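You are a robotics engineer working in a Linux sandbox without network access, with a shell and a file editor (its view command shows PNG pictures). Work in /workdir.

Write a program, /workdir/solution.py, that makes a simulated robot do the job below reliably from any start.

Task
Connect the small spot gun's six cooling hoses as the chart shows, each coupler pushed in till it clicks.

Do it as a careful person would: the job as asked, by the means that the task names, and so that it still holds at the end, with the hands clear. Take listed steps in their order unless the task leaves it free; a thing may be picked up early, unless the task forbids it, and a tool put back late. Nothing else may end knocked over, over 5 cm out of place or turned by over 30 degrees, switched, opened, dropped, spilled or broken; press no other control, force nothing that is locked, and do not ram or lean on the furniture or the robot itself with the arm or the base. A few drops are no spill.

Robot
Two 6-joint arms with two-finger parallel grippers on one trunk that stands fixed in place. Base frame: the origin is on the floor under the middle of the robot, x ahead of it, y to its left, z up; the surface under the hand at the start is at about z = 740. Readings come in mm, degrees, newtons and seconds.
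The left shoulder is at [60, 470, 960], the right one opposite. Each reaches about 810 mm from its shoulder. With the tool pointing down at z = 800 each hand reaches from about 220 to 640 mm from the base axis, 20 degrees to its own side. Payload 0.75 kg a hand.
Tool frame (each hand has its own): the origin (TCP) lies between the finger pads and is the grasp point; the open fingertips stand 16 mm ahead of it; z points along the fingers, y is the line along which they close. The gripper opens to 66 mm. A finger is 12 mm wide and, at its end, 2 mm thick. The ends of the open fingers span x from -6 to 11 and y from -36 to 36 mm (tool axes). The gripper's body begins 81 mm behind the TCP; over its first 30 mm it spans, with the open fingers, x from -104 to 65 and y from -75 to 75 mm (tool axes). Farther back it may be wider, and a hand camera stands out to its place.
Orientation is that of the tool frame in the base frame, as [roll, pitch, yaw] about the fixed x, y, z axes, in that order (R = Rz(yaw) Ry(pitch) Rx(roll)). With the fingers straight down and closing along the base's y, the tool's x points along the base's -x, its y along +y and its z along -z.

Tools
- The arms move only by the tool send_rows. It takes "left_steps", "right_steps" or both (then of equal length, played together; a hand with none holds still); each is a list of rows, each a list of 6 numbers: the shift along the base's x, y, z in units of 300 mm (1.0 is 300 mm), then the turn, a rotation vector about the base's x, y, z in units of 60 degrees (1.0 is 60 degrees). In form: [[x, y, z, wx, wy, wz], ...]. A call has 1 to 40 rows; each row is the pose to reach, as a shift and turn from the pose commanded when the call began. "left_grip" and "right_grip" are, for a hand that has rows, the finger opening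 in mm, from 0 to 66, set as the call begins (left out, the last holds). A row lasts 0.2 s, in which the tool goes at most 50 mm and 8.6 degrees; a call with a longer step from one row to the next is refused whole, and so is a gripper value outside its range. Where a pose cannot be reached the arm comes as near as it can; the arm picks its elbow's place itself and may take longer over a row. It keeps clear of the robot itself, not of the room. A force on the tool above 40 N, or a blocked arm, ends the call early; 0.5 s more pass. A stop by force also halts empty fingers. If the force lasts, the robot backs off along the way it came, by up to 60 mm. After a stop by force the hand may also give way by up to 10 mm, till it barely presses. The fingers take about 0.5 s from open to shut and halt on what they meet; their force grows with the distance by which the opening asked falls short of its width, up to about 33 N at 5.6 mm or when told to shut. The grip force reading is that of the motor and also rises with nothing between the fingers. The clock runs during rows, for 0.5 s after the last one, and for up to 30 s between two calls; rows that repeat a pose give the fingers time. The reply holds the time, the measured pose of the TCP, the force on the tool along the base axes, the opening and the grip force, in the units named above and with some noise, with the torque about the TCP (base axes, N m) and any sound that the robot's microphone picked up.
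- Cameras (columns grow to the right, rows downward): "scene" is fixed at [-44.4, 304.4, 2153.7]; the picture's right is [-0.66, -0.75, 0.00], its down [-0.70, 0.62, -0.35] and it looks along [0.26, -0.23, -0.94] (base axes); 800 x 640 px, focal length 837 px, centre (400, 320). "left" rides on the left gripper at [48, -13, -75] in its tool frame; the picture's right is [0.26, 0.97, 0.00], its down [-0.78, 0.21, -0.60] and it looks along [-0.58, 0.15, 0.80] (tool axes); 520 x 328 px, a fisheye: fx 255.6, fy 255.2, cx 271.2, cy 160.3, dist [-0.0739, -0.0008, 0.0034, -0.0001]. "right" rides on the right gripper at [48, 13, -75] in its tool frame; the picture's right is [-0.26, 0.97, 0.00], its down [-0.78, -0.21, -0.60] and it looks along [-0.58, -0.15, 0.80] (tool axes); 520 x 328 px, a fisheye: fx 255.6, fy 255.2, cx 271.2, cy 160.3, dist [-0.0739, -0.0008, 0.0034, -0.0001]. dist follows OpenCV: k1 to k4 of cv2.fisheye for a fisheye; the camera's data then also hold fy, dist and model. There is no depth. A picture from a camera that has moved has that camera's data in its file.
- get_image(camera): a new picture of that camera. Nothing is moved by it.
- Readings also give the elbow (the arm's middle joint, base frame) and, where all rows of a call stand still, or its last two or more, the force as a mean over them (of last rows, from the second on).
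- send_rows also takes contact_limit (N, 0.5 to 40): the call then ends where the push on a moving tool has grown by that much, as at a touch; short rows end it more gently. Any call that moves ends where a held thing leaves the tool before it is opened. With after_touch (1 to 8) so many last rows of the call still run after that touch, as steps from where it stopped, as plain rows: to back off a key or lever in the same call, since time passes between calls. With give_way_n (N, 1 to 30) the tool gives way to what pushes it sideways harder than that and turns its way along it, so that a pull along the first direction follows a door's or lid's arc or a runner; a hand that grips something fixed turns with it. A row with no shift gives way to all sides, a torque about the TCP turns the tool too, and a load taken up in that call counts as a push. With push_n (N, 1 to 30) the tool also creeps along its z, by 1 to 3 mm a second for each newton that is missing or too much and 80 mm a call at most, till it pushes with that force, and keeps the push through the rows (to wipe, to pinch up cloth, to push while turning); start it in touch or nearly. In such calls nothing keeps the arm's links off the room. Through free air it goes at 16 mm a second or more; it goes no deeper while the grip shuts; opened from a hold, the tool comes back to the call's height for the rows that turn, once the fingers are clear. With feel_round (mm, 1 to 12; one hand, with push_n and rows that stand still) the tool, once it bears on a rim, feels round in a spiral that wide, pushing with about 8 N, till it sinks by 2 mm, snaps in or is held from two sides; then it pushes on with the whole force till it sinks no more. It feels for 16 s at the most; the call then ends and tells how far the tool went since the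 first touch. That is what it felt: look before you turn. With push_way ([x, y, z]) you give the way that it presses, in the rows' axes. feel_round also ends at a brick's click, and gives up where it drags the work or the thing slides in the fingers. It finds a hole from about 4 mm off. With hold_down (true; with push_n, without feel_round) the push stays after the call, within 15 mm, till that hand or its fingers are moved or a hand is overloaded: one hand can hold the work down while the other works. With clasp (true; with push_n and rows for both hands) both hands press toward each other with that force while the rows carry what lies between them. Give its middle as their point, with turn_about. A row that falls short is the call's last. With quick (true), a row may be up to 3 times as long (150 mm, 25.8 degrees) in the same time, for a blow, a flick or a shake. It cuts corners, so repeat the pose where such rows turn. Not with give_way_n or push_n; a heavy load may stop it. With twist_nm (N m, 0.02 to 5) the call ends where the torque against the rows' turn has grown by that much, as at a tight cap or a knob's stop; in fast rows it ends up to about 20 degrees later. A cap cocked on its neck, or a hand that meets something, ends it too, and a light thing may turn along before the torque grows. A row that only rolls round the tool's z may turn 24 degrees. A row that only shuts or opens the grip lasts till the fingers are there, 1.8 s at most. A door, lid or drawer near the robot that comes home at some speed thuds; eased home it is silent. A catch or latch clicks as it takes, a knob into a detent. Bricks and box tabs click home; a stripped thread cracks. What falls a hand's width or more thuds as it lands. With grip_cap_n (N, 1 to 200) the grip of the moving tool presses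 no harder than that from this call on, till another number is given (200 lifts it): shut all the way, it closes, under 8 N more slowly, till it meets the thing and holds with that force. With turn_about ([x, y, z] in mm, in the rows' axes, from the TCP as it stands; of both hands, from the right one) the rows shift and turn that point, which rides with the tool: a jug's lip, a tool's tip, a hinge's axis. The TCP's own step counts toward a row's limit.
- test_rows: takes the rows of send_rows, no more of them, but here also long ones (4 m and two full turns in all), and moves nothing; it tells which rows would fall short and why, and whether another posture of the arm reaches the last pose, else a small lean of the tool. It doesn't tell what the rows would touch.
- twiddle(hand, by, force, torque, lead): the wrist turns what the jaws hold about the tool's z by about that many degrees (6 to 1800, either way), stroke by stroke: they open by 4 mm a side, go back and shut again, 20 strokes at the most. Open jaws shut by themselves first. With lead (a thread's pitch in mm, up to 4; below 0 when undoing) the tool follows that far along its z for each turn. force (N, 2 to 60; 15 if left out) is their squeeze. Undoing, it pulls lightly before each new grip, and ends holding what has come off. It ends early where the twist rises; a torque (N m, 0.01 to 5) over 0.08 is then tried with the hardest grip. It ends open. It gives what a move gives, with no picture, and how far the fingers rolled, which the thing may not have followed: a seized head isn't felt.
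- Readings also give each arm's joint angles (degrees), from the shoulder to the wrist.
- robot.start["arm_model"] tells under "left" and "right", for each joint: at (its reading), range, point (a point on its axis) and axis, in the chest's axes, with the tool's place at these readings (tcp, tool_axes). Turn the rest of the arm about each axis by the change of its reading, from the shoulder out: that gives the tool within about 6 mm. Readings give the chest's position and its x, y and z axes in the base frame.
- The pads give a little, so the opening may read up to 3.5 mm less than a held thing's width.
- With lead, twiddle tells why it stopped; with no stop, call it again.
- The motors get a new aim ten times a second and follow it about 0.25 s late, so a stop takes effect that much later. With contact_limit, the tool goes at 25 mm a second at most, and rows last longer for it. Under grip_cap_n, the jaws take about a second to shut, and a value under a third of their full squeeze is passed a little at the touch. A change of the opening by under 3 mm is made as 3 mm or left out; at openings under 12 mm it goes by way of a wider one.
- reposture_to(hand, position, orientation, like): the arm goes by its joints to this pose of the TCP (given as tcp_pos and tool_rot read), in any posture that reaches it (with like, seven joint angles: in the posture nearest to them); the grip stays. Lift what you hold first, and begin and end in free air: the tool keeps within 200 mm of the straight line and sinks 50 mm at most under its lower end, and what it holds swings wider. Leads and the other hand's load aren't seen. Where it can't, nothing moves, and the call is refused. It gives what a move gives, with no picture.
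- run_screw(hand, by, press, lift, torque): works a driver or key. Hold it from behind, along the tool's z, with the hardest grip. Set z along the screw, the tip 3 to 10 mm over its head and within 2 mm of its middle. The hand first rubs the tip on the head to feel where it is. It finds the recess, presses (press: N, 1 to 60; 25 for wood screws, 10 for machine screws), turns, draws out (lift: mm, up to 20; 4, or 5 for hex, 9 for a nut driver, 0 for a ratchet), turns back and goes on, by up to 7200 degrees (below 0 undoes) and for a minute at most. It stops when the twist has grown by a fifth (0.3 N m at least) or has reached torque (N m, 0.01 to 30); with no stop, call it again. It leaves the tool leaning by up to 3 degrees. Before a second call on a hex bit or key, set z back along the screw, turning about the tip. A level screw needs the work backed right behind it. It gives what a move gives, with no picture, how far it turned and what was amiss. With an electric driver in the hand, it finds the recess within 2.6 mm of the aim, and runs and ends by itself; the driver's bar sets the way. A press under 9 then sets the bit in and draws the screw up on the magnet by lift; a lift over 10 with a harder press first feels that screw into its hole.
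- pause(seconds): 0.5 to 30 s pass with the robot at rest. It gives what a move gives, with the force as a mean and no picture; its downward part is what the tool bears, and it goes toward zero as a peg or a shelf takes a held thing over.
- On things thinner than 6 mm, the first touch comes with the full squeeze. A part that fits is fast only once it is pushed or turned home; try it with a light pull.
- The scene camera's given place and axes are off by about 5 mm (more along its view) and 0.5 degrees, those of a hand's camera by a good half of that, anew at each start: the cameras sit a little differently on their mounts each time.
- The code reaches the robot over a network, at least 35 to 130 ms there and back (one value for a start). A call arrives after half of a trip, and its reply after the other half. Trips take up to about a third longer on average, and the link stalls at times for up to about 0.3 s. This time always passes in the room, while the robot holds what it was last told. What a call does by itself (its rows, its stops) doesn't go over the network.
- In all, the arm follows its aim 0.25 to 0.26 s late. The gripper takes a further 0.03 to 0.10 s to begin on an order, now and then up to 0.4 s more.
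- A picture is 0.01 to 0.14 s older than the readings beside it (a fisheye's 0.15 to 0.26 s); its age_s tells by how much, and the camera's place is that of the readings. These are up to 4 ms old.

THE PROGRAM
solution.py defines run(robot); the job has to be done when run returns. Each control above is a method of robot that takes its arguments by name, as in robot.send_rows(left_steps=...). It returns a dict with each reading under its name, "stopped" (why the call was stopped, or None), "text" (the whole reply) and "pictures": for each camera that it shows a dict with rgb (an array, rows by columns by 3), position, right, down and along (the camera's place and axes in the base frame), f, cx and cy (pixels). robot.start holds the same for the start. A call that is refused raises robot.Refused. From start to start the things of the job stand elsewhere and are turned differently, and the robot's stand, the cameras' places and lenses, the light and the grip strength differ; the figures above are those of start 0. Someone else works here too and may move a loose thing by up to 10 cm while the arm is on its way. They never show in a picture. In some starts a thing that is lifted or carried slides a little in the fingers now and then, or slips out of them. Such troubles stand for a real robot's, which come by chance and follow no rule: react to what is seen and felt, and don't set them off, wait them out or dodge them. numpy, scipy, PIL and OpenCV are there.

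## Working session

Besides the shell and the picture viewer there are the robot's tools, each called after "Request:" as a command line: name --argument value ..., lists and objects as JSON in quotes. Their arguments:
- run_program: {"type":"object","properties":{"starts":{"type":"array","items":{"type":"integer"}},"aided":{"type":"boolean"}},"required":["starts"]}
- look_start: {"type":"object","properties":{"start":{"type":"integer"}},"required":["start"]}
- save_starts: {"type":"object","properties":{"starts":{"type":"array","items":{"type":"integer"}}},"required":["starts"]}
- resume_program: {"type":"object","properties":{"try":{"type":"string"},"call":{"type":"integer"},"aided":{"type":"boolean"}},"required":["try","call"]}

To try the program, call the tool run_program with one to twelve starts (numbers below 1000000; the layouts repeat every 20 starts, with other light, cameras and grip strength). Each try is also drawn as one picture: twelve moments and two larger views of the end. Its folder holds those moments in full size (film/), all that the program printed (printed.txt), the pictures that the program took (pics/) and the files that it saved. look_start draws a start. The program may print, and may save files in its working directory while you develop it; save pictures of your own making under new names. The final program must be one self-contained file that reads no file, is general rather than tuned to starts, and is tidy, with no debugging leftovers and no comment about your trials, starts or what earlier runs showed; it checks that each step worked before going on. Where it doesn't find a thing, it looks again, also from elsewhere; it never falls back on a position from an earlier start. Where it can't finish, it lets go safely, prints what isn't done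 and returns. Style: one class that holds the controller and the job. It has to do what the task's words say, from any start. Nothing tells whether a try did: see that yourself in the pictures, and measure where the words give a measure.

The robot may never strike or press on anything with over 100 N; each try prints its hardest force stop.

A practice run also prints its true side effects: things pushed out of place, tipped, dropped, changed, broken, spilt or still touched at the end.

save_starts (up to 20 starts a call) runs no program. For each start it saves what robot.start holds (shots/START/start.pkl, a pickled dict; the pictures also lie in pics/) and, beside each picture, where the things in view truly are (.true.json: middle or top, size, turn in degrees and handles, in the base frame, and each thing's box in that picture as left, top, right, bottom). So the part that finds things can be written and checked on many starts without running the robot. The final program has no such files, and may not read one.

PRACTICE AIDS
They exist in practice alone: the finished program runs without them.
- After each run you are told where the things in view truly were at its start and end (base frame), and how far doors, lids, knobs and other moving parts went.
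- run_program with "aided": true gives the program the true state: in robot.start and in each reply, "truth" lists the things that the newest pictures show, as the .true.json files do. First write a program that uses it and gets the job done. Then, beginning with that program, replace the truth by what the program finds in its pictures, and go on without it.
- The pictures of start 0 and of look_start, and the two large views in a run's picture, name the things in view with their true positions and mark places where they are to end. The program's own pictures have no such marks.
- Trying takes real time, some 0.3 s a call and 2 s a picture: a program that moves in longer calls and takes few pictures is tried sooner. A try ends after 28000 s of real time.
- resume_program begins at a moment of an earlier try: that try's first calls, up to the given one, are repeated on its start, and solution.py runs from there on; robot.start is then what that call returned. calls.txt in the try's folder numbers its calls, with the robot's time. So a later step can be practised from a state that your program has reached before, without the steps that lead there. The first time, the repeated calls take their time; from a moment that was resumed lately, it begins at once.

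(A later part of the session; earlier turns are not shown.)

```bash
    neck = mean(colour, (-30, -35), (-2, 2)) - mean(colour, (-21, -19), (-2, 2))
    return np.minimum(.4 * body + .35 * brass + .25 * neck, 2 * np.minimum(body, brass))


def find_couplers(pic, colour, seated):
    """What looks like a lying coupler of that colour, apart from the seated ones."""
    spots = lattice(np.arange(130, 660, 2.5), np.arange(-620, 620, 2.5), [LYING_Z])
    spots = spots[seen(pic, colour, spots) > .5]
    around = np.vstack([radius * heading(np.arange(0, 360, 15)) for radius in (11, 22)])
    spots = spots[seen(pic, 'brass', spots[:, None] + around).max(1) > .35]
    for end in seated:
        spots = spots[norm(pixels(pic, spots) - pixels(pic, end.pose[:3, 3]), axis=1) > 7]
    places = np.column_stack([np.repeat(spots[:, :2], 36, 0), np.tile(np.arange(0, 360, 10), len(spots))])
    scores, found = coupler_scores(pic, colour, places), []
    while len(found) < 9 - len(seated) and scores.max(initial=0) > .4:
        near = places[scores.argmax()] + lattice(span(2, .5), span(2, .5), span(9, 1.5))
        fine = coupler_scores(pic, colour, near)
        x, y, yaw = near[fine.argmax()]
        found.append(End(level_pose([x, y, LYING_Z], yaw), fine.max(), None))
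        scores[norm(places[:, :2] - (x, y), axis=1) < 13] = 0
    return found


def hose_height(distance):
    """Height of a hose at that distance from a seated coupler."""
    k = min(max(distance, 0) / 170, 1)
    return SOCKET_Z - (SOCKET_Z - HOSE_Z) * k * k * (3 - 2 * k)


def follow(pic, colour, start, goals):
    """The best course of a hose from one end to each goal, and (under None) to anywhere: cost and points."""
    turns = np.array([-22, -13, -7, -3, 0, 3, 7, 13, 22])
    from_socket, to_socket = bool(start.socket), any(goal.socket for goal in goals)
    slack = 4 + 7 * (from_socket + to_socket)
    at, yaw = apply(start.pose, [-STUB * EX]), bearing(-start.pose[None, :3, 0])
    cost, bend = np.zeros(1), np.zeros(1)
    trail, best = [(at, [0])], {}

    def keep(key, totals, tail):
        i = totals.argmin()
        total, points = totals[i], list(tail)
        if total < best.get(key, [np.inf])[0]:
            for layer, parents in trail[::-1]:
                points.append(layer[i])
                i = parents[i]
            best[key] = total, np.array(points[::-1])

    for length in range(TRACE_STEP, HOSE_LENGTH + 4 * slack, TRACE_STEP):
        z = hose_height(min(length if from_socket else np.inf, HOSE_LENGTH - length if to_socket else np.inf))
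        parent, change = np.repeat(np.arange(len(at)), len(turns)), np.tile(turns, len(at))
        yaw = yaw[parent] + change
        at = at[parent] + heading(yaw) * np.sqrt(TRACE_STEP ** 2 - (z - at[0, 2]) ** 2)
        at[:, 2] = z
        cut = seen(pic, colour, at + np.array([-7, -2.2, 2.2, 7])[:, None, None] * heading(yaw + 90))
        ridge = (cut[1] + cut[2]) / 4 + np.maximum(cut[1] - cut[0], cut[2] - cut[3]) / 2
        misfit = 1 - np.maximum(ridge, .5 * seen(pic, 'over ' + colour, at))
        cost = cost[parent] + 2 * misfit ** 2 + (change / 16) ** 2 + ((change - bend[parent]) / 12) ** 2
        order = np.argsort(cost)
        cells = np.column_stack([at[order, :2] / 1.5, yaw[order] / 4]).astype(int) @ [1, 10 ** 4, 10 ** 8]
        alive = order[np.sort(np.unique(cells, return_index=True)[1])[:600]]
        at, yaw, cost, bend = at[alive], yaw[alive], cost[alive], .6 * bend[parent[alive]] + .4 * change[alive]
        trail.append((at, parent[alive]))
        if abs(length - HOSE_LENGTH) < TRACE_STEP / 2 and not to_socket:
            keep(None, cost, [])
        for k, goal in enumerate(goals if length > HOSE_LENGTH - 4 * slack else []):
            along, aside, _ = apply(inv(goal.pose), at).T
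            short, skew = -STUB - along, 1 - heading(yaw) @ goal.pose[:3, 0]
            totals = (cost * HOSE_LENGTH / length + (aside / 2.5) ** 2 + 20 * skew
                      + ((length + short - HOSE_LENGTH) / slack) ** 2)
            keep(k, np.where((abs(short - 3) < 5) & (abs(aside) < 8), totals, np.inf), [])
    return best


def trace_hoses(pic, colour, gun, plugged):
    """The likeliest ways to read the picture as the hoses of that colour, best first: cost and hoses."""
    ends = [End(socket_pose(gun, name) @ pose(SEATED * EX), 1, name) for name in plugged if COLOUR[name] == colour]
    seated = set(range(len(ends)))
    ends += find_couplers(pic, colour, ends)
    options = []
    for i, end in enumerate(ends):
        later = set(range(i + 1, len(ends)))
        if end.socket and PARTNER[end.socket] in plugged:
            later = {j for j in later if ends[j].socket == PARTNER[end.socket]}
            if not later:
                continue
        else:
            later -= seated
        later = sorted(later)
        for k, (cost, path) in follow(pic, colour, end, [ends[j] for j in later]).items():
            joined = [i] if k is None else [i, later[k]]
            options.append((cost - sum(30 * (ends[j].score - .4) for j in joined), joined, path))
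    options = sorted(options, key=lambda option: option[0])[:40]
    cells = [set(path[:, :2] // 6 @ [1, 1000]) for *_, path in options]
    readings = []
    for count in range(len(CHART[colour]) + 1):
        for chosen in itertools.combinations(range(len(options)), count):
            used = [j for k in chosen for j in options[k][1]]
            if len(set(used)) == len(used):
                shared = sum(len(cells[k]) for k in chosen) - len(set().union(*(cells[k] for k in chosen)))
                missing = 60 * (len(CHART[colour]) - count) + 100 * len(seated - set(used))
                readings.append((sum(options[k][0] for k in chosen) + .3 * shared + missing, chosen))
    return [(total, [Hose(colour, options[k][2], [ends[j] for j in options[k][1]]) for k in chosen])
            for total, chosen in sorted(readings)[:30]]


def hose_balls(hose):
    """A hose and its couplers as balls (x, y, z, radius), in their order along it."""
    def coupler(end):
        return [[*apply(end.pose, s * EX), radius] for s, radius in
                ((26, 4), (19, 4), (10, 8.5), (3, 8.5), (-4, 8.5), (-11, 8.5), (-20, 5.6))]

    balls = coupler(hose.ends[0]) + [[*point, 4.5] for point in hose.path]
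    return np.array(balls + (coupler(hose.ends[1])[::-1] if hose.ends[1:] else []))


# The hand cameras' view

def register(scene, pic, centre, offset):
    """The offset from the scene picture's frame to a hand picture's around a point, and how well they match."""
    def patch(picture, middle, reach):
        spots = middle + lattice(span(reach, 2), span(reach, 2), [0])
        shown = in_picture(picture, pixels(picture, spots)) * (1 - seen(picture, 'dark', spots))
        maps = np.stack([seen(picture, name, spots) for name in ('red', 'blue', 'brass')] + [shown], -1)
        return cv2.GaussianBlur(maps.reshape(reach + 1, reach + 1, 4).astype(np.float32), (0, 0), 1.3)

    def overlay(a, b):
        return cv2.matchTemplate(np.ascontiguousarray(a), np.ascontiguousarray(b), cv2.TM_CCORR)

    near, far = patch(pic, centre + offset, 84), patch(scene, centre, 60)
    bell = np.exp(-.5 * (span(60, 2) / 30) ** 2).astype(np.float32)
    weighted = far[..., :3] * np.outer(bell, bell)[..., None]
    match = 2 * overlay(near[..., :3], weighted) / (
        overlay((near[..., :3] ** 2).sum(-1), np.outer(bell, bell))
        + overlay(near[..., 3], (far[..., :3] * weighted).sum(-1)) + 15)
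    shifts = lattice(span(24, 2), span(24, 2), [0])
    best = (match.ravel() - (norm(shifts, axis=1) / 60) ** 2).argmax()
    return offset + shifts[best], match.ravel()[best]


def coupler_surface(eye, targets, margin=0):
    """What of a coupler the rays from eye through the targets meet first (the coupler's frame)."""
    d = targets - eye
    a, b = np.maximum((d[:, 1:] ** 2).sum(1), 1e-12), d[:, 1:] @ eye[1:]
    forward = np.where(abs(d[:, 0]) < 1e-9, 1e-9, d[:, 0])
    nearest, met = np.full(len(d), np.inf), np.full(len(d), NOTHING)
    for start, stop, radius, surface in COUPLER:
        square = b * b - a * (eye[1:] @ eye[1:] - (radius + margin) ** 2)
        root = np.sqrt(np.maximum(square, 0))
        faces = np.array([start - margin - eye[0], stop + margin - eye[0]])[:, None] / forward
        enter, leave = np.maximum((-b - root) / a, faces.min(0)), np.minimum((-b + root) / a, faces.max(0))
        hit = (square > 0) & (enter < leave) & (enter < nearest)
        nearest[hit], met[hit] = enter[hit], surface
    return met


def radial(angle):
    return np.roll(heading(angle), 1, -1)


def flanks(eye, start, stop, radius):
    """Points on the two outlines of a cylinder along x, as seen from eye."""
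    facing, spread = bearing(eye[1:]), np.degrees(np.arccos(min(radius / norm(eye[1:]), 1)))
    along = np.arange(start + 1, stop - .5, 1.5)[:, None] * EX
    return np.vstack([along + radius * radial(facing + side * spread) for side in (-1, 1)])


def coupler_edges(eye, colour):
    sides = np.vstack([flanks(eye, *part[:3]) for part in COUPLER[1:]])
    rims = np.vstack([s * EX + radius * radial(np.linspace(0, 360, int(radius * 4.5), endpoint=False)) for s, radius in
                      ((-25, 4.5), (-25, 5.6), (-15, 5.6), (-15, 8.5), (7, 8.5), (14, 8.5), (28.5, 3.8))])
    points, along = np.vstack([sides, rims]), np.vstack([np.tile(EX, (len(sides), 1)), unit(np.cross(EX, rims))])
    across = unit(np.cross(along, points - eye))
    met = [coupler_surface(eye, points + k * across) for k in (-.9, -.15, .15, .9)]
    tint, brass = ((met[2] == surface) * 1 - (met[1] == surface) for surface in (TINT, BRASS))
    side = np.where(tint != 0, tint, brass)
    keep = (met[0] == met[1]) & (met[2] == met[3]) & (side != 0)
    return Edges(points[keep], along[keep], (across * side[:, None])[keep], np.where(tint != 0, colour, 'brass')[keep])


def hose_edges(eye, colour):
    points = flanks(eye, -14, 14, 4.5)
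    return Edges(points, np.tile(EX, (len(points), 1)), points * [0, -1, -1], np.full(len(points), colour))


def finger_edges(opening):
    rows = [((a + k * (b - a) + opening / 2 * EY) * mirror, unit(b - a) * mirror, np.multiply(out, mirror), 'light')
            for mirror in ([1, 1, 1], [1, -1, 1])
            for a, b, out, count in ((FINGER_TIP, FINGER_RIDGE, [1, 0, 1], 10), (FINGER_TIP, FINGER_HEEL, [0, -1, 1], 6),
                                     (FINGER_HEEL, FINGER_BACK, [-1, -1, 0], 10))
            for k in np.linspace(.15, .85, count)]
    return Edges(*map(np.array, zip(*rows)))


def socket_edges(name, plugged, reach):
    """Outlines of the labels and of the empty bores within reach of a socket, in that socket's frame."""
    rows = []
    for other, y in SOCKET_Y.items():
        centre = (y - SOCKET_Y[name]) * EY
        if norm(centre) <= reach:
            if other not in plugged:
                rows += [(centre + BORE_RADIUS * out, np.cross(EX, out), out, 'brass')
                         for out in radial(np.arange(0, 360, 18))]
            rows += [(centre + LABEL + side * half * out + k * run, run, -side * out, COLOUR[other])
                     for out, run, half, length in ((EY, EZ, 12, 8), (EZ, EY, 10, 10))
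                     for side in (-1, 1) for k in np.linspace(-length, length, 7)]
    return Edges(*map(np.array, zip(*rows)))


def edge_pixels(pic, T, edges):
    """Pixels of the edge points, and the normals there toward the brighter side."""
    uv = pixels(pic, apply(T, edges.points))
    normal = unit(pixels(pic, apply(T, edges.points + .1 * edges.along)) - uv)[:, ::-1] * [1, -1]
    side = ((pixels(pic, apply(T, edges.points + .1 * edges.brighter)) - uv) * normal).sum(1)
    return uv, normal * np.sign(side)[:, None]


def edge_rises(pic, edges, uv, normal, blur):
    """How much each edge's channel rises across it, with the edges at the pixels uv (..., edges, 2)."""
    rises = np.zeros(uv.shape[:-1], np.float32)
    for name in set(edges.channels):
        if (name, blur) not in pic:
            pic[name, blur] = cv2.GaussianBlur(pic['rgb'].astype(np.float32) @ np.float32(CHANNELS[name]), (0, 0), blur)
        these = edges.channels == name
        at, step = uv[..., these, :], max(blur, 1) * normal[these]
        rises[..., these] = sample(pic[name, blur], at + step) - sample(pic[name, blur], at - step)
    return rises * in_picture(pic, uv)


def search(pic, T, edges, doubt):
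    """The pose near T, by random trials, at which the edges fit best; doubt is T's error along and about its axes."""
    rng, moves = np.random.default_rng(0), np.zeros((1, 6))
    edges = Edges(*(part[::1 + len(part) // 110] for part in edges))
    normal = edge_pixels(pic, T, edges)[1]
    for spread, blur, count in ((1, 4, 4000), (.35, 2.5, 1500), (.15, 1.5, 1000)):
        moves = rng.choice(moves, count) + spread * rng.normal(size=(count, 6)) * doubt
        points = edges.points @ turn(moves[:, 3:]).transpose(0, 2, 1) + moves[:, None, :3]
        score = np.tanh(edge_rises(pic, edges, pixels(pic, apply(T, points)), normal, blur) / 40).sum(1)
        moves = moves[np.argsort(.3 * ((moves / doubt) ** 2).sum(1) - score)[:30]]
    return T @ pose(moves[0, :3], turn(moves[0, 3:]))


def fit(pic, guess, outline, doubt):
    """A thing's pose near the guess, its edges, and how well the picture bears out each of them (0 to 1)."""
    doubt = np.array(doubt, float)
    T = search(pic, guess, outline(guess), doubt)
    for reach in (4, 3, 2, 1.5, 1.5):
        edges = outline(T)
        uv, normal = edge_pixels(pic, T, edges)
        offsets = span(reach + .5, .25)
        rises = edge_rises(pic, edges, uv + offsets[:, None, None] * normal, normal, .7)
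        peak = np.clip(rises.argmax(0), 1, len(offsets) - 2)
        a, b, c = (rises[peak + k, np.arange(len(uv))] for k in (-1, 0, 1))
        found = offsets[peak] + .25 * np.clip((a - c) / np.minimum(2 * (a - 2 * b + c), -1e-3), -.5, .5)
        weight = np.clip((b - 6) / 14, 0, 1) * (peak == rises.argmax(0))
        nudged = (pixels(pic, apply(T @ pose(e[:3], turn(e[3:])), edges.points)) for e in .01 * np.eye(6))
        J = np.column_stack([((moved - uv) * normal).sum(1) / .01 for moved in nudged])
        off, step = np.r_[(inv(guess) @ T)[:3, 3], rotvec(inv(guess) @ T)], np.zeros(6)
        for scale in (reach, reach / 2, reach / 3, reach / 3):
            w = weight / (1 + ((found - J @ step) / scale) ** 2) ** 2
            step = np.linalg.solve(J.T @ (J * w[:, None]) + np.diag(doubt ** -2), J.T @ (w * found) - off / doubt ** 2)
        T = T @ pose(step[:3], turn(step[3:]))
    return T, edges, weight * (abs(found - J @ step) < .9)


def fit_thing(pic, guess, colour, on_hose, doubt):
    """Pose of a coupler or of a stretch of hose, and the share of its outline that is seen."""
    edges_from = hose_edges if on_hose else coupler_edges
    T, edges, support = fit(pic, guess, lambda T: edges_from(apply(inv(T), pic['position']), colour), doubt)
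    DEBUG_FIT(pic, T, edges, support)  #D
    return T, support.mean()


def fit_socket(pic, guess, name, plugged, coupler, doubt, reach=170):
    """Pose of a socket, seen past the held coupler (if any), and the number of edge points that bear it out."""
    edges = socket_edges(name, plugged, reach)

    def outline(T):
        shown = in_picture(pic, pixels(pic, apply(T, edges.points)))
        if coupler is not None:
            points = apply(inv(coupler) @ T, edges.points)
            shown &= coupler_surface(apply(inv(coupler), pic['position']), points, 1) == NOTHING
        return Edges(*(part[shown] for part in edges))

    T, used, support = fit(pic, guess, outline, doubt)
    DEBUG_FIT(pic, T, used, support)  #D
    return T, support.sum()


class HoseFitter:
    """Controls the arms and does the job."""

    def __init__(self, robot):
        self.robot, self.reading = robot, robot.start
        chest = np.array(robot.start['chest position'])
        self.shoulder = {hand: chest + robot.start['arm_model'][hand]['point'][1] for hand in HANDS}
        self.command = {hand: self.tool(hand) for hand in HANDS}
        self.band = {hand: DEAD_BAND for hand in HANDS}
        self.side = {hand: np.zeros(6) for hand in HANDS}  # where each joint stands in its dead band, -1 to 1
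        self.camera_shift = {hand: np.zeros(3) for hand in HANDS}  # tool frame
        self.offset = {hand: np.zeros(3) for hand in HANDS}  # from the scene camera's frame to the hand's
        self.gun_view = {}  # the same at the sockets, and the gun's axes as the hand sees them
        self.gun = self.gun_balls = self.scene = None
        self.hoses, self.plugged, self.failures = [], [], []
        self.in_doubt, self.shifts = False, 0

    # Moving

    def tool(self, hand):
        angles = self.reading[hand + '_tool_rot']
        return pose(self.reading[hand + '_tcp_pos'], Rot.from_euler('xyz', angles, degrees=True).as_matrix())

    def lead(self, hand):
        """How far each joint's command lies ahead of the joint."""
        return wrap(joints_at(self.shoulder[hand], self.command[hand]) - joints_at(self.shoulder[hand], self.tool(hand)))

    def send(self, hand, poses, opening=None, **options):
        """Commands the poses as rows; tells whether they all ran."""
        if opening is not None:
            options[hand + '_grip'] = opening
        for first in range(0, len(poses), 40):
            rows, origin = poses[first:first + 40], self.command[hand]
            steps = np.hstack([(rows - origin)[:, :3, 3] / 300, rotvec(rows @ inv(origin)) / 60])
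            self.reading = self.robot.send_rows(**{hand + '_steps': steps.tolist()}, **options)
            self.command[hand] = rows[-1]
            DEBUG_SEND(self, hand)  #D
            if self.reading['stopped'] or 'out of reach' in self.reading['text']:
                self.command[hand], self.side[hand] = self.tool(hand), np.zeros(6)
                return False
        return True

    def go(self, hand, *poses, opening=None, gain=1, stride=28):
        """Moves the tool through the poses, leading each joint across the dead band of its friction."""
        shoulder, band, side = self.shoulder[hand], self.band[hand], self.side[hand]
        start = previous = joints_at(shoulder, self.tool(hand))
        sag, aims = self.lead(hand) - side * band, []
        for q in joints_at(shoulder, route(shoulder, [self.tool(hand), *poses], stride)):
            side = side + (np.sign(q - previous) - side) * np.minimum(abs(q - previous) / .1, 1)
            aims.append(start + gain * (q - start) + sag + side * band)
            previous = q
        self.side[hand] = side
        return self.send(hand, tool_at(shoulder, np.array(aims + aims[-1:] * (1 + (len(aims) > 3)))), opening)

    def grip(self, hand, opening, **options):
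        self.send(hand, np.array([self.command[hand]] * 2), opening, **options)
        return self.reading[hand + '_width']

    def relax(self, hand, lead):
        """Takes the push off the tool by giving its joints the lead that they had in free air."""
        q = joints_at(self.shoulder[hand], self.tool(hand)) + lead
        easy = route(self.shoulder[hand], [self.command[hand], tool_at(self.shoulder[hand], q)], 10)
        self.send(hand, easy)

    def parking(self, hand):
        return pose(self.shoulder[hand] * [1, 1.15, 1] + [140, 0, 90], np.diag([-1, 1, -1]))

    def park(self, hand):
        for _ in range(3):
            if self.go(hand, raised(self.tool(hand), TRAVEL_Z), self.parking(hand)):
                break

    def let_go(self, hand):
        self.grip(hand, GRASP_OPENING + 2)
        self.go(hand, self.tool(hand) @ pose(-40 * EZ), stride=15)

    # Looking

    def picture(self, camera):
        pic = dict(self.robot.get_image(camera=camera)['pictures'][camera])
        pic['position'] = np.array(pic['position'], float)
        if camera in HANDS:
            pic['position'] += self.tool(camera)[:3, :3] @ self.camera_shift[camera]
        return pic

    def locate_gun(self):
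        for _ in range(3):
            gun, score = find_gun(self.picture('scene'))
            print('gun', gun[:3, 3], bearing(gun[:3, 0]), score)  #D
            if score > .4:
                faces = [lattice(*(np.linspace(a, b, int((b - a) / 9) + 2) for a, b in block)) for block in GUN_BLOCKS]
                points = np.vstack([p[((p == p.min(0)) | (p == p.max(0))).any(1)] for p in faces])
                self.gun, self.gun_balls = gun, np.column_stack([apply(gun, points), np.zeros(len(points))])
                return True
        return False

    def calibrate(self, hand):
        """Finds the camera's true place by the fingertips, the joints' friction, and the gun as this hand sees it."""
        for name in ('B1A' if hand == 'left' else 'CD6'):
            socket = socket_pose(self.gun, name)
            view = socket @ pose([-95, 0, 35]) @ holding(20)
            q = joints_at(self.shoulder[hand], view)
            self.go(hand, raised(view, TRAVEL_Z), view, opening=66)
            leads = []
            for sign in (1, -1, 1):
                self.go(hand, tool_at(self.shoulder[hand], q + sign * np.array([2, 2, 2, 2, 2, 2])))
                leads.append(self.lead(hand))
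            print('band', np.round((leads[2] - leads[1]) / 2, 2), 'sag', np.round((leads[2] + leads[1]) / 2, 2))  #D
            self.band[hand] = np.clip((leads[2] - leads[1]) / 2, .3 * DEAD_BAND, 2 * DEAD_BAND)
            self.go(hand, view)
            pic, tool, edges = self.picture(hand), self.tool(hand), finger_edges(self.reading[hand + '_width'])
            fingers, _, support = fit(pic, tool, lambda T: edges, [3, 3, 5, .01, .01, .01])
            DEBUG_FIT(pic, fingers, edges, support)  #D
            print(hand, 'fingers', apply(inv(tool), fingers[:3, 3]), support.mean().round(2))  #D
            if support.mean() < .5:
                continue
            self.camera_shift[hand] -= apply(inv(tool), fingers[:3, 3])
            pic['position'] += (tool - fingers)[:3, 3]
            found, count = fit_socket(pic, socket, name, self.plugged, None, [10, 10, 8, 3, 3, 3])
            print(hand, 'socket', (found - socket)[:3, 3], rotvec(found), count.round())  #D
            if count > 70:
                self.offset[hand] = (found - socket)[:3, 3]
                self.gun_view[hand] = pose(self.offset[hand], found[:3, :3])
                return True
        return False

    def survey(self):
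        """Traces all hoses in a new picture of the scene."""
        self.scene = self.picture('scene')
        blank_gun(self.scene, self.gun)
        self.hoses, self.in_doubt = [], False
        for colour in CHART:
            readings = trace_hoses(self.scene, colour, self.gun, self.plugged)
            least, hoses = readings[0]
            self.hoses += hoses
            for hose in filter(self.half_done, hoses):
                rivals = [other for cost, others in readings if cost < least + 6 for other in others
                          if other.ends[0].socket == hose.ends[0].socket]
                self.in_doubt |= any(norm(other.path[-1] - hose.path[-1]) > 12 for other in rivals)
            DEBUG_READINGS(self, colour, readings)  #D

    def half_done(self, hose):
        return bool(hose.ends[0].socket) and PARTNER[hose.ends[0].socket] not in self.plugged

    # Planning

    def grasps(self, hose, path, coupler, behind, tilts, flips=(0,)):
        """Ways to take a hose by the coupler at the end of its path, or that far behind the coupler."""
        thing = coupler
        if behind:
            i = len(path) - 1 - round((behind - STUB) / TRACE_STEP)
            thing = level_pose(path[i], bearing(path[i + 2] - path[i - 2]))
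        x, y, _ = apply(inv(self.gun), thing[:3, 3])
        if x < TABLE_EDGE_X + 3 or y > TABLE_EDGE_Y + 8 or thing[2, 3] > LYING_Z + 1:
            return
        own = hose_balls(hose)
        along = abs(np.arange(len(own)) - norm(own[:, :3] - thing[:3, 3], axis=1).argmin())
        others = np.vstack([own[along > 14]] + [hose_balls(other) for other in self.hoses if other is not hose])
        covered = behind or cdist(others[:, :2], apply(thing, [15 * EX, TIP * EX])[:, :2]).min() < 10
        clear = pose(12 * EZ) @ thing @ pose(-35 * EX if covered else (0, 0, 0))
        way_out = [pose(10 * EZ) @ thing, clear, pose(min(-70 - x, 0) * EX) @ raised(clear, CARRY_Z)]
        for tilt, flip in itertools.product(tilts, flips):
            held = level_pose((0, 0, 0), flip) @ holding(tilt, 4.5 if behind else 8.5)
            tool = thing @ held
            room = min(clearance(hovering(tool), LOOK_OPENING, self.gun_balls) - 4,
                       *(clearance(T @ held, GRASP_OPENING, self.gun_balls) for T in (thing, clear)))
            crowding = 3 - min(clearance(tool @ pose(-k * EZ), GRASP_OPENING, others) for k in (0, 20))
            for hand in HANDS if room > 2 else ():
                way = [raised(hovering(tool), TRAVEL_Z), hovering(tool), tool] + [T @ held for T in way_out]
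                failed = sum(1 + (hand == who) for who, where in self.failures if norm(where - thing[:3, 3]) < 15)
                cost = (strain(self.shoulder[hand], [self.parking(hand)] + way) + max(12 - room, 0)
                        + 4 * max(crowding, 0) + 8 * failed + .1 * abs(tilt - 20) + .08 * behind)
                if cost < np.inf:
                    yield Grasp(cost, hand, hose.colour, thing, behind, held, way_out)

    def approach(self, name, roll):
        """Poses of a coupler above and before its socket, and pressed home."""
        socket, rolled = socket_pose(self.gun, name), turn(roll * EX)
        return [socket @ pose(place, rolled) for place in
                ([-TIP - 24, 0, CARRY_Z - SOCKET_Z], [-TIP - 24, 0, 14], [SEATED + 12, 0, 0])]

    def plug_plans(self, grasps, name, winding=None):
        """Ways to take a coupler straight to a socket; winding is the turn that leaves its hose a plain loop."""
        for grasp in grasps:
            shoulder = self.shoulder[grasp.hand]
            for roll in np.array([0, 8, 16, 24]) * (-1 if grasp.hand == 'left' else 1):
                way = [T @ grasp.held for T in grasp.way_out[-1:] + self.approach(name, roll)]
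                cost = grasp.cost + strain(shoulder, way) + .15 * abs(roll)
                spin = tool_yaw(shoulder, way[-1]) - tool_yaw(shoulder, way[0])
                if abs(spin - (wrap(spin) if winding is None else winding)) > 180:
                    cost += 35
                if cost < np.inf:
                    yield Plan(cost, grasp, name, roll)

    def easy_to_plug(self, coupler, name):
        """Whether one hand can take a coupler from there and plug it."""
        def within_reach(hand, poses):
            return strain(self.shoulder[hand], [T @ holding(20) for T in poses]) < 6

        return any(within_reach(hand, [raised(coupler, CARRY_Z), coupler])
                   and within_reach(hand, self.approach(name, -16 if hand == 'left' else 16)) for hand in HANDS)

    def shift_plan(self, hose, path, grasp, name, winding):
        """Where to lay a hose's end so that it lies clear and can be plugged from there."""
        shoulder, socket = self.shoulder[grasp.hand], socket_pose(self.gun, name)[:3, 3]
        others = np.vstack([hose_balls(other) for other in self.hoses if other is not hose] + [self.gun_balls[:1]])
        spots = apply(self.gun, lattice(np.arange(TABLE_EDGE_X + 45, -90, 15), np.arange(-480, 300, 15), [0]))
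        spots[:, 2] = LYING_Z
        if hose.ends[0].socket:
            spots = spots[abs(norm(spots - path[0], axis=1) - 290) < 90]
        yaw = bearing(grasp.thing[:3, 0])
        yaws = yaw + np.clip(wrap(bearing(spots - path[len(path) // 4]) - yaw), -40, 40)
        if winding is not None and abs(winding) > 150:
            yaws = np.full(len(spots), yaw + np.sign(winding) * 80)
        room = np.min([cdist((spots + s * heading(yaws))[:, :2], others[:, :2]).min(1) for s in (-25, 0, 25)], 0)
        moved = norm(spots - path[-1], axis=1)
        costs = np.maximum(40 - room, 0) + .04 * moved + .02 * norm(spots - socket, axis=1) + 50 * (moved < 60)
        for i in np.argsort(costs)[:250]:
            coupler = level_pose(spots[i], yaws[i])
            goal = coupler @ pose([-min(grasp.behind, 110), 0, grasp.thing[2, 3] - LYING_Z])
            way = [T @ grasp.held for T in (grasp.way_out[-1], raised(goal, CARRY_Z - 30), goal)]
            if self.easy_to_plug(coupler, name) and strain(shoulder, way) < 8:
                return Plan(grasp.cost + .3 * costs[i] + 25 + 8 * self.shifts, grasp, None, goal)
        return None

    def end_plans(self, hose, path, end, names, winding=None):
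        """Ways to plug a hose's end into one of the named sockets, or else to shift it."""
        plans = []
        if end is not None:
            grasps = list(self.grasps(hose, path, end.pose, 0, (20, 28, 12)))
            doubt = 60 * self.in_doubt + 60 * max(.6 - end.score, 0)
            plans = [plan._replace(cost=plan.cost + doubt)
                     for name in names for plan in self.plug_plans(grasps, name, winding)]
        if min((plan.cost for plan in plans), default=np.inf) > 25:
            grasps = [grasp for behind in [0] * (end is not None) + list(range(50, 280, 15))
                      for grasp in self.grasps(hose, path, end and end.pose, behind, (0, 20), (0, 180))]
            for grasp in sorted(grasps, key=lambda grasp: grasp.cost)[:8]:
                plan = self.shift_plan(hose, path, grasp, names[0], winding)
                if plan:
                    return plans + [plan]
        return plans

    def second_end_plans(self, hose):
        first = hose.ends[0].socket
        name = PARTNER[first]
        turned = wrap(np.diff(bearing(np.diff(hose.path, axis=0)), prepend=180)).sum()
        winding = 180 * np.sign(SOCKET_Y[first] - SOCKET_Y[name]) - turned
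        return self.end_plans(hose, hose.path, hose.ends[1] if hose.ends[1:] else None, [name], winding)

    def first_end_plans(self, hose):
        """Plans for both ends of a loose hose; they cost more where the other end would need a shift."""
        pairs = [pair for pair in CHART[hose.colour] if not set(pair) & set(self.plugged)]
        ends = [(hose.path[::-1], hose.ends[0]), (hose.path, hose.ends[1] if hose.ends[1:] else None)]
        for path, end in ends if pairs else ():
            names = [pair[int(path[-1, 1] < path[0, 1])] for pair in pairs]
            extra = {None: 0}
            for name in names:
                socket = socket_pose(self.gun, name)[:3, 3] * [1, 1, 0] + [-100, 0, LYING_Z]
                away = path[0] - socket
                dragged = level_pose(socket + away * min(400 / norm(away), 1), bearing(path[0] - path[4]))
                extra[name] = 0 if self.easy_to_plug(dragged, PARTNER[name]) else 6
            for plan in self.end_plans(hose, path, end, names):
                yield plan._replace(cost=plan.cost + extra[plan.socket])

    def best_plan(self):
        """Finishes a hose that is half done, and else starts one, the nearer to the gun the sooner."""
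        plans = [plan for hose in filter(self.half_done, self.hoses) for plan in self.second_end_plans(hose)]
        if not plans:
            gaps = [(-apply(inv(self.gun), hose.path)[:, 0].max(), k)
                    for k, hose in enumerate(self.hoses) if not hose.ends[0].socket]
            for gap, k in sorted(gaps):
                delay = .3 * min(gap, 120) + .1 * gap
                if delay < min((plan.cost for plan in plans), default=np.inf):
                    plans += [plan._replace(cost=plan.cost + delay) for plan in self.first_end_plans(self.hoses[k])]
        return min(plans, key=lambda plan: plan.cost, default=None)

    # Handling

    def pick(self, grasp):
        """Takes hold of the thing and lifts it; tells whether it is held."""
        hand, centre, on_hose = grasp.hand, grasp.thing[:3, 3], bool(grasp.behind)
        hover = hovering(pose(self.offset[hand]) @ grasp.thing @ grasp.held)
        if not self.go(hand, raised(hover, TRAVEL_Z), hover, opening=LOOK_OPENING):
            return False
        pic = self.picture(hand)
        offset, match = register(self.scene, pic, centre, self.offset[hand])
        doubts = ([.1, 3, 3, .01, 1, 8], [.1, 2, 3, .01, 1, 4]) if on_hose else ([4, 3, 5, .01, 3, 5], [2, 2, 3, .01, 2, 3])
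        thing, share = fit_thing(pic, pose(offset) @ grasp.thing, grasp.colour, on_hose, doubts[0])
        print('  hover: reg', offset, round(match, 2), 'fit', thing[:3, 3] - centre, rotvec(inv(grasp.thing) @ thing), round(share, 2))  #D
        if match < .45 or share < .35:
            return False
        self.go(hand, thing @ grasp.held @ pose(-20 * EZ), opening=GRASP_OPENING, stride=15)
        thing, share = fit_thing(self.picture(hand), thing, grasp.colour, on_hose, doubts[1])
        print('  near: fit', thing[:3, 3] - centre, rotvec(inv(grasp.thing) @ thing), round(share, 2))  #D
        if share < .35:
            return False
        self.offset[hand] = (self.offset[hand] + thing[:3, 3] - centre) / 2
        for height in (7, 2, 0):
            self.go(hand, thing @ grasp.held @ pose(-height * EZ), stride=10)
            print('   at', apply(inv(thing), (self.tool(hand) @ inv(grasp.held))[:3, 3]), self.reading[hand + '_ft_force'])  #D
        self.grip(hand, 0, grip_cap_n=15 if on_hose else 200)
        print('  width', self.reading[hand + '_width'], self.reading[hand + '_finger_force'])  #D
        if self.holds(grasp):
            shift = pose((self.tool(hand) - grasp.thing @ grasp.held)[:3, 3])
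            self.go(hand, *(shift @ T @ grasp.held for T in grasp.way_out), stride=15)
        return self.holds(grasp)

    def holds(self, grasp):
        low, high = (3, 11) if grasp.behind else (12.5, 18.5)
        return low < self.reading[grasp.hand + '_width'] < high

    def lay_down(self, grasp, goal):
        goal = pose(self.offset[grasp.hand] + 4 * EZ) @ goal
        for height, stride in ((CARRY_Z - 30, 20), (goal[2, 3] + 12, 15), (0, 8)):
            self.go(grasp.hand, raised(goal, height) @ grasp.held, stride=stride)
        self.let_go(grasp.hand)

    def sight(self, grasp, name, held, socket, doubt):
        """The tool's pose in the held coupler's frame and the socket's pose, or None if either isn't seen."""
        hand = grasp.hand
        pic, tool = self.picture(hand), self.tool(hand)
        coupler, share = fit_thing(pic, tool @ inv(held), grasp.colour, False, np.array([3, 1, 3, .01, 5, 2]) * min(doubt / 3, 1))
        socket, count = fit_socket(pic, socket, name, self.plugged, coupler, [doubt] * 3 + [doubt / 4] * 3)
        print('  sight: slip', (grasp.held @ inv(tool) @ coupler)[:3, 3], rotvec(grasp.held @ inv(tool) @ coupler), round(share, 2), 'socket', (socket - socket_pose(self.gun, name))[:3, 3], rotvec(socket), round(count), 'tip', apply(inv(socket) @ coupler, TIP * EX))  #D
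        return (inv(coupler) @ tool, socket) if share > .35 and count > 25 else None

    def aim(self, hand, held, socket, tip):
        """The tool's pose that lines the coupler up with the socket, its tip at that place of the socket's frame."""
        axes = (self.tool(hand) @ inv(held))[:3, :3]
        lined_up = turn(np.degrees(np.cross(axes[:, 0], socket[:3, 0]))) @ axes
        return pose(apply(socket, tip - TIP * EX), lined_up) @ held

    def push_in(self, hand, held, socket, aside):
        """Feeds the coupler along the socket's axis in small steps; tells whether it clicked."""
        def tip():
            return apply(inv(socket) @ self.tool(hand) @ inv(held), TIP * EX) - aside

        lead, behind, clicked = self.lead(hand), 0, False
        for _ in range(30):
            depth, off = tip()[0], norm(tip()[1:])
            step = 1 if -7 < depth < 3 and off > 1 else 3
            ran = self.go(hand, self.aim(hand, held, socket, (depth + step) * EX + aside), gain=.85)
            clicked = 'snap' in self.reading['text']
            print('   tip', tip(), self.reading[hand + '_ft_force'], round(behind, 1), 'SNAP' * clicked)  #D
            if tip()[0] < -1.5:
                lead = self.lead(hand)
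            else:
                behind = max(behind + .85 * step - (tip()[0] - depth), 0)
            if clicked or not ran or behind > (5 if tip()[0] < 4 else 25) or tip()[0] > 22:
                break
        self.relax(hand, lead)
        return clicked

    def plug(self, grasp, name, roll):
        """Carries the held coupler to its socket and pushes it in; tells whether it clicked."""
        hand, held, view = grasp.hand, grasp.held, self.gun_view[grasp.hand]
        socket = pose(socket_pose(self.gun, name)[:3, 3] + view[:3, 3], view[:3, :3])
        self.go(hand, *(pose(view[:3, 3]) @ T @ held for T in self.approach(name, roll)[:2]), stride=20)
        doubt = 6
        for aside in ([0, 0, 0], [0, 0, 0], [0, 0, 0], [0, 0, 1.2], [0, 0, -1.2], [0, 1.2, 0], [0, -1.2, 0], [0, 0, 0]):
            sighted = self.holds(grasp) and self.sight(grasp, name, held, socket, doubt)
            if sighted and doubt > 3:
                held, socket = sighted
                self.gun_view[hand] = pose((socket - socket_pose(self.gun, name))[:3, 3], socket[:3, :3])
                for gap in (19, 14):
                    self.go(hand, self.aim(hand, held, socket, -gap * EX), stride=12)
                doubt = 2
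                sighted = self.sight(grasp, name, held, socket, doubt)
            if not sighted:
                return False
            held, socket = sighted
            if self.push_in(hand, held, socket, np.array(aside)):
                return True
            self.go(hand, self.tool(hand) @ inv(held) @ pose(-8 * EX) @ held, stride=4)
            for gap in (22, 18, 14):
                self.go(hand, self.aim(hand, held, socket, -gap * EX), stride=8)
        return False

    def carry_out(self, plan):
        """Tells whether the plan worked. The hand ends empty."""
        grasp = plan.grasp
        if not self.pick(grasp):
            self.let_go(grasp.hand)
            return False
        if plan.socket is None:
            self.lay_down(grasp, plan.goal)
            self.shifts += 1
        elif self.plug(grasp, plan.socket, plan.goal):
            self.let_go(grasp.hand)
            self.plugged.append(plan.socket)
            self.shifts, self.failures = 0, []
        else:
            if self.holds(grasp):
                self.go(grasp.hand, self.approach(plan.socket, plan.goal)[0] @ grasp.held, grasp.way_out[-1] @ grasp.held)
                self.lay_down(grasp, grasp.thing)
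            return False
        return True

    def run(self):
        for hand in HANDS:
            self.park(hand)
        if not self.locate_gun():
            print('Nothing is connected: the gun was not found.')
            return
        for hand in HANDS:
            ready = self.calibrate(hand)
            self.park(hand)
            if not ready:
                print(f'Nothing is connected: the {hand} hand did not see the sockets.')
                return
        for _ in range(45):
            self.survey()
            if len(self.plugged) == len(SOCKET_Y):
                break
            plan = self.best_plan()
            DEBUG_PLAN(self, plan)  #D
            if plan:
                if not self.carry_out(plan):
                    self.failures.append((plan.grasp.hand, plan.grasp.thing[:3, 3]))
                    print('  FAILED')  #D
                self.park(plan.grasp.hand)
        left = ['-'.join(sorted(pair)) for pairs in CHART.values() for pair in pairs if not set(pair) <= set(self.plugged)]
        print('Not connected: ' + ', '.join(left) if left else 'All six hoses are connected.')


def run(robot):
    HoseFitter(robot).run()
E
cat > debug_tail.py <<'E'


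# ---- development only
import time as _time, pickle as _pickle, os as _os
np.set_printoptions(precision=1, suppress=True, linewidth=220)
_D = dict(n=0, log=[], t0=_time.time(), cycle=0, ims=[], limit=LIMIT)
def DEBUG_FIT(pic, T, edges, support):
    if 'dbg' not in pic:
        pic['dbg'] = cv2.resize(pic['rgb'][..., ::-1], None, fx=2, fy=2, interpolation=cv2.INTER_CUBIC)
        _D['n'] += 1; pic['dbgn'] = _D['n']
    for p, g in zip(pixels(pic, apply(T, edges.points)), support):
        if abs(p).max() < 3000: cv2.circle(pic['dbg'], tuple((p * 2 + .5).round().astype(int).tolist()), 1, (0, 255, 0) if g > .3 else (255, 0, 255), -1)
    cv2.imwrite('f%02d_%03d.jpg' % (_D['cycle'], pic['dbgn']), pic['dbg'])
def DEBUG_SEND(s, hand):
    r = s.reading
    _D['log'].append((_D['cycle'], hand, s.command[hand], s.side[hand], {k: v for k, v in r.items() if k not in ('pictures', 'truth')}))
    odd = [l for l in r['text'].split('\n') if not l.startswith(('left_', 'right_', 'left j', 'right j', 'chest', 't:', 'stops so', 'heard: snap')) and l.strip()]
    if odd: print('   !!', r['t'], hand, odd)
def DEBUG_READINGS(s, colour, readings):
    print(' ', colour, [round(c) for c, _ in readings[:4]], [[e.socket or (tuple(e.pose[:2, 3].round().astype(int).tolist()), round(float(e.score), 2)) for e in h.ends] for h in readings[0][1]], 'DOUBT' * s.in_doubt)
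    if colour == 'red': _top(s, None)
def _top(s, plan):
    S = .8; x1 = s.gun[0, 3] + 70; y1 = s.gun[1, 3] + 420; p = s.scene; c = p['position']
    xs = x1 - np.arange(int(420 * S)) / S; ys = y1 - np.arange(int(1000 * S)) / S
    o = sample(p['rgb'], pixels(p, lattice(xs, ys, [LYING_Z]))).reshape(len(xs), len(ys), 3)[..., ::-1].copy()
    def uv(P):
        P = np.atleast_2d(P); P = c + (P - c) * ((LYING_Z - c[2]) / (P[:, 2] - c[2]))[:, None]
        return np.column_stack([(y1 - P[:, 1]) * S, (x1 - P[:, 0]) * S])
    for k, h in enumerate(s.hoses):
        col = [(0, 255, 255), (0, 255, 0), (255, 255, 255)][k % 3]
        cv2.polylines(o, [(uv(h.path) * 16).astype(np.int32)], False, col, 1, cv2.LINE_AA, 4)
        for e in h.ends: cv2.circle(o, tuple(uv(e.pose[:3, 3])[0].astype(int).tolist()), 10, col, 1, cv2.LINE_AA)
    lab = '%d' % (_D['cycle'] + 1)
    if plan:
        a = uv(plan.grasp.thing[:3, 3])[0].astype(int).tolist()
        b = uv((socket_pose(s.gun, plan.socket) if plan.socket else plan.goal)[:3, 3])[0].astype(int).tolist()
        cv2.arrowedLine(o, a, b, (255, 0, 255), 1, cv2.LINE_AA, tipLength=.05); lab += ' %s %s' % (plan.grasp.hand, plan.socket)
    cv2.putText(o, lab, (3, 18), 0, .6, (0, 255, 255), 2)
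    cv2.imwrite('top%02d.jpg' % (_D['cycle'] + 1), o)
    _pickle.dump(dict(log=_D['log'], state={k: v for k, v in s.__dict__.items() if k not in ('robot', 'reading', 'scene', 'hoses')}), open('log.pkl', 'wb'))
    _pickle.dump(dict(state={k: v for k, v in s.__dict__.items() if k not in ('robot', 'reading', 'scene', 'hoses', 'gun_balls')}, t=s.reading['t']), open('state%02d.pkl' % (_D['cycle'] + 1), 'wb'))
def DEBUG_PLAN(s, plan):
    _top(s, plan); _D['cycle'] += 1
    g = plan and plan.grasp
    print('== %d t=%.0f real=%.0f' % (_D['cycle'], s.reading['t'], _time.time() - _D['t0']), plan and (round(plan.cost), g.hand, g.colour, g.thing[:2, 3], 'yaw', round(bearing(g.thing[:3, 0])), 'behind', g.behind, 'tilt', round(np.degrees(np.arccos(-g.held[2, 2]))), 'gc', round(g.cost), '->', plan.socket, int(plan.goal) if plan.socket else plan.goal[:2, 3]))
    if _D['cycle'] > _D['limit']: raise _Done
class _Done(Exception): pass
def run(robot):
    try: HoseFitter(robot).run()
    except _Done: pass
E
cat > build.py <<'E'
import sys,re
s=open('/workdir/main.py').read()
if sys.argv[1]=='final':
    s=''.join(l for l in s.splitlines(True) if not l.rstrip().endswith('#D'))
else:
    s+=open('/workdir/debug_tail.py').read().replace('LIMIT',sys.argv[1])
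open('/workdir/solution.py','w').write(s)
E
python3 build.py 99
cat > t9.py <<'E'
import os,time,pickle,sys
os.makedirs('/workdir/tmp',exist_ok=True);os.chdir('/workdir/tmp');sys.path.insert(0,'/workdir')
from solution import *
import solution as S
from geo import load
class R: pass
for s in range(20):
    r=R();r.start=pickle.load(open(f'/workdir/shots/{s}/start.pkl','rb'))
    f=HoseFitter(r)
    if s==0:
        T=f.tool('left');print(abs(tool_at(f.shoulder['left'],joints_at(f.shoulder['left'],T))-T).max(),joints_at(f.shoulder['left'],T))
    f.picture=lambda c:load(f'/workdir/shots/{s}/pics/000_scene.png')
    t=time.time();f.locate_gun();f.survey();t1=time.time();p=f.best_plan();DEBUG_PLAN(f,p);print(round(t1-t,1),round(time.time()-t1,1))
E
python3 t9.py 2>&1 | grep -v "^  \(red\|blue\)" | cut -c1-200
```

```text
5.684341886080802e-14 [-49.5  76.1  69.8   0.1  96.9 -49.5]
gun [470.5  88.  802. ] 0.25 0.49155304
Traceback (most recent call last):
  File "/workdir/t9.py", line 13, in <module>
    t=time.time();f.locate_gun();f.survey();t1=time.time();p=f.best_plan();DEBUG_PLAN(f,p);print(round(t1-t,1),round(time.time()-t1,1))
                                 ~~~~~~~~^^
  File "/workdir/solution.py", line 701, in survey
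    DEBUG_READINGS(self, colour, readings)  #D
    ~~~~~~~~~~~~~~^^^^^^^^^^^^^^^^^^^^^^^^
  File "/workdir/solution.py", line 1009, in DEBUG_READINGS
    if colour == 'red': _top(s, None)
                        ~~~~^^^^^^^^^
  File "/workdir/solution.py", line 1028, in _top
    _pickle.dump(dict(log=_D['log'], state={k: v for k, v in s.__dict__.items() if k not in ('robot', 'reading', 'scene', 'hoses')}), open('log.pkl', 'wb'))
    ~~~~~~~~~~~~^^^^^^^^^^^^^^^^^^^^^^^^^^^^^^^^^^^^^^^^^^^^^^^^^^^^^^^^^^^^^^^^^^^^^^^^^^^^^^^^^^^^^^^^^^^^^^^^^^^^^^^^^^^^^^^^^^^^^^^^^^^^^^^^^^^^^^^^^^^^
_pickle.PicklingError: Can't pickle <function <lambda> at 0x7f316e4272e0>: attribute lookup <lambda> on __main__ failed
```

```bash
cd /workdir; sed -i "s/'scene', 'hoses'/'scene', 'hoses', 'picture'/g" debug_tail.py; python3 build.py 99; python3 t9.py 2>&1 | grep -v "^  \(red\|blue\)" | grep -v ^gun | paste - - | cut -c1-200
```

```text
5.684341886080802e-14 [-49.5  76.1  69.8   0.1  96.9 -49.5]	== 1 t=0 real=3 (12, 'right', 'red', array([ 342.5, -360.5]), 'yaw', -97, 'behind', 0, 'tilt', 20, 'gc', 0, '->', '4', 0)
2.6 0.8	== 2 t=0 real=9 (33, 'left', 'red', array([397.5, 182.5]), 'yaw', 92, 'behind', 0, 'tilt', 12, 'gc', 2, '->', 'B', 0)
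3.4 2.7	== 3 t=0 real=18 (45, 'left', 'red', array([457.5, 348.5]), 'yaw', 74, 'behind', 0, 'tilt', 20, 'gc', 0, '->', None, array([394.4, 293.1]))
3.5 4.9	== 4 t=0 real=23 (-23, 'right', 'blue', array([ 390. , -351.5]), 'yaw', -93, 'behind', 0, 'tilt', 20, 'gc', 0, '->', 'C', 0)
2.8 2.5	== 5 t=0 real=29 (26, 'right', 'red', array([ 305. , -301.5]), 'yaw', -102, 'behind', 0, 'tilt', 20, 'gc', 0, '->', 'D', 0)
2.8 2.8	== 6 t=0 real=35 (30, 'right', 'red', array([ 423., -354.]), 'yaw', -103, 'behind', 0, 'tilt', 12, 'gc', 5, '->', 'D', 0)
3.6 2.7	== 7 t=0 real=39 (16, 'right', 'blue', array([ 314.5, -295. ]), 'yaw', -103, 'behind', 0, 'tilt', 20, 'gc', 0, '->', 'C', 0)
2.8 1.0	== 8 t=0 real=46 (17, 'right', 'red', array([ 528. , -378.5]), 'yaw', -84, 'behind', 0, 'tilt', 20, 'gc', 2, '->', None, array([ 389.8, -285.9]))
3.7 3.4	== 9 t=0 real=52 (21, 'left', 'red', array([398.5, 470. ]), 'yaw', 87, 'behind', 0, 'tilt', 20, 'gc', 0, '->', 'B', 0)
2.6 4.1	== 10 t=0 real=59 (14, 'left', 'red', array([364. , 101.5]), 'yaw', 100, 'behind', 0, 'tilt', 12, 'gc', 1, '->', 'B', 0)
2.5 4.5	== 11 t=0 real=66 (7, 'right', 'blue', array([ 399.5, -294. ]), 'yaw', -83, 'behind', 0, 'tilt', 20, 'gc', 0, '->', 'C', 0)
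4.1 2.7	== 12 t=0 real=71 (14, 'right', 'red', array([ 413. , -374.5]), 'yaw', -105, 'behind', 0, 'tilt', 12, 'gc', 1, '->', 'D', 0)
3.6 0.9	== 13 t=0 real=77 (20, 'left', 'red', array([374.5, 437.5]), 'yaw', 97, 'behind', 0, 'tilt', 12, 'gc', 4, '->', 'B', 0)
2.6 3.2	== 14 t=0 real=84 (17, 'right', 'red', array([408.5, -90.5]), 'yaw', -98, 'behind', 0, 'tilt', 12, 'gc', 7, '->', 'D', 0)
3.0 4.2	== 15 t=0 real=88 (35, 'left', 'red', array([429., 359.]), 'yaw', 92, 'behind', 0, 'tilt', 20, 'gc', 0, '->', None, array([373.5, 365. ]))
2.8 1.6	== 16 t=0 real=96 (43, 'left', 'red', array([372.5, 383. ]), 'yaw', 86, 'behind', 0, 'tilt', 20, 'gc', 0, '->', 'B', 0)
3.1 4.5	== 17 t=0 real=101 (26, 'left', 'red', array([380.5, 145.5]), 'yaw', 103, 'behind', 0, 'tilt', 12, 'gc', 15, '->', 'B', 0)
2.5 2.6	== 18 t=0 real=106 (14, 'right', 'red', array([ 353.5, -222. ]), 'yaw', -106, 'behind', 0, 'tilt', 28, 'gc', 1, '->', '4', 0)
2.7 2.6	== 19 t=0 real=111 (40, 'left', 'red', array([451.5, 382. ]), 'yaw', 84, 'behind', 0, 'tilt', 20, 'gc', 8, '->', None, array([376.5, 328.1]))
1.8 3.2	== 20 t=0 real=117 (38, 'right', 'red', array([ 454., -238.]), 'yaw', -87, 'behind', 0, 'tilt', 12, 'gc', 1, '->', 'D', 0)
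4.2 1.7	
```

```bash
cd /workdir; sed -i 's/gaps = \[(-apply(inv(self.gun), hose.path)\[:, 0\].max(), k)/gaps = [(max(-apply(inv(self.gun), hose.path)[:, 0].max(), 0), k)/' main.py; python3 build.py 4
```

```text
(no output)
```

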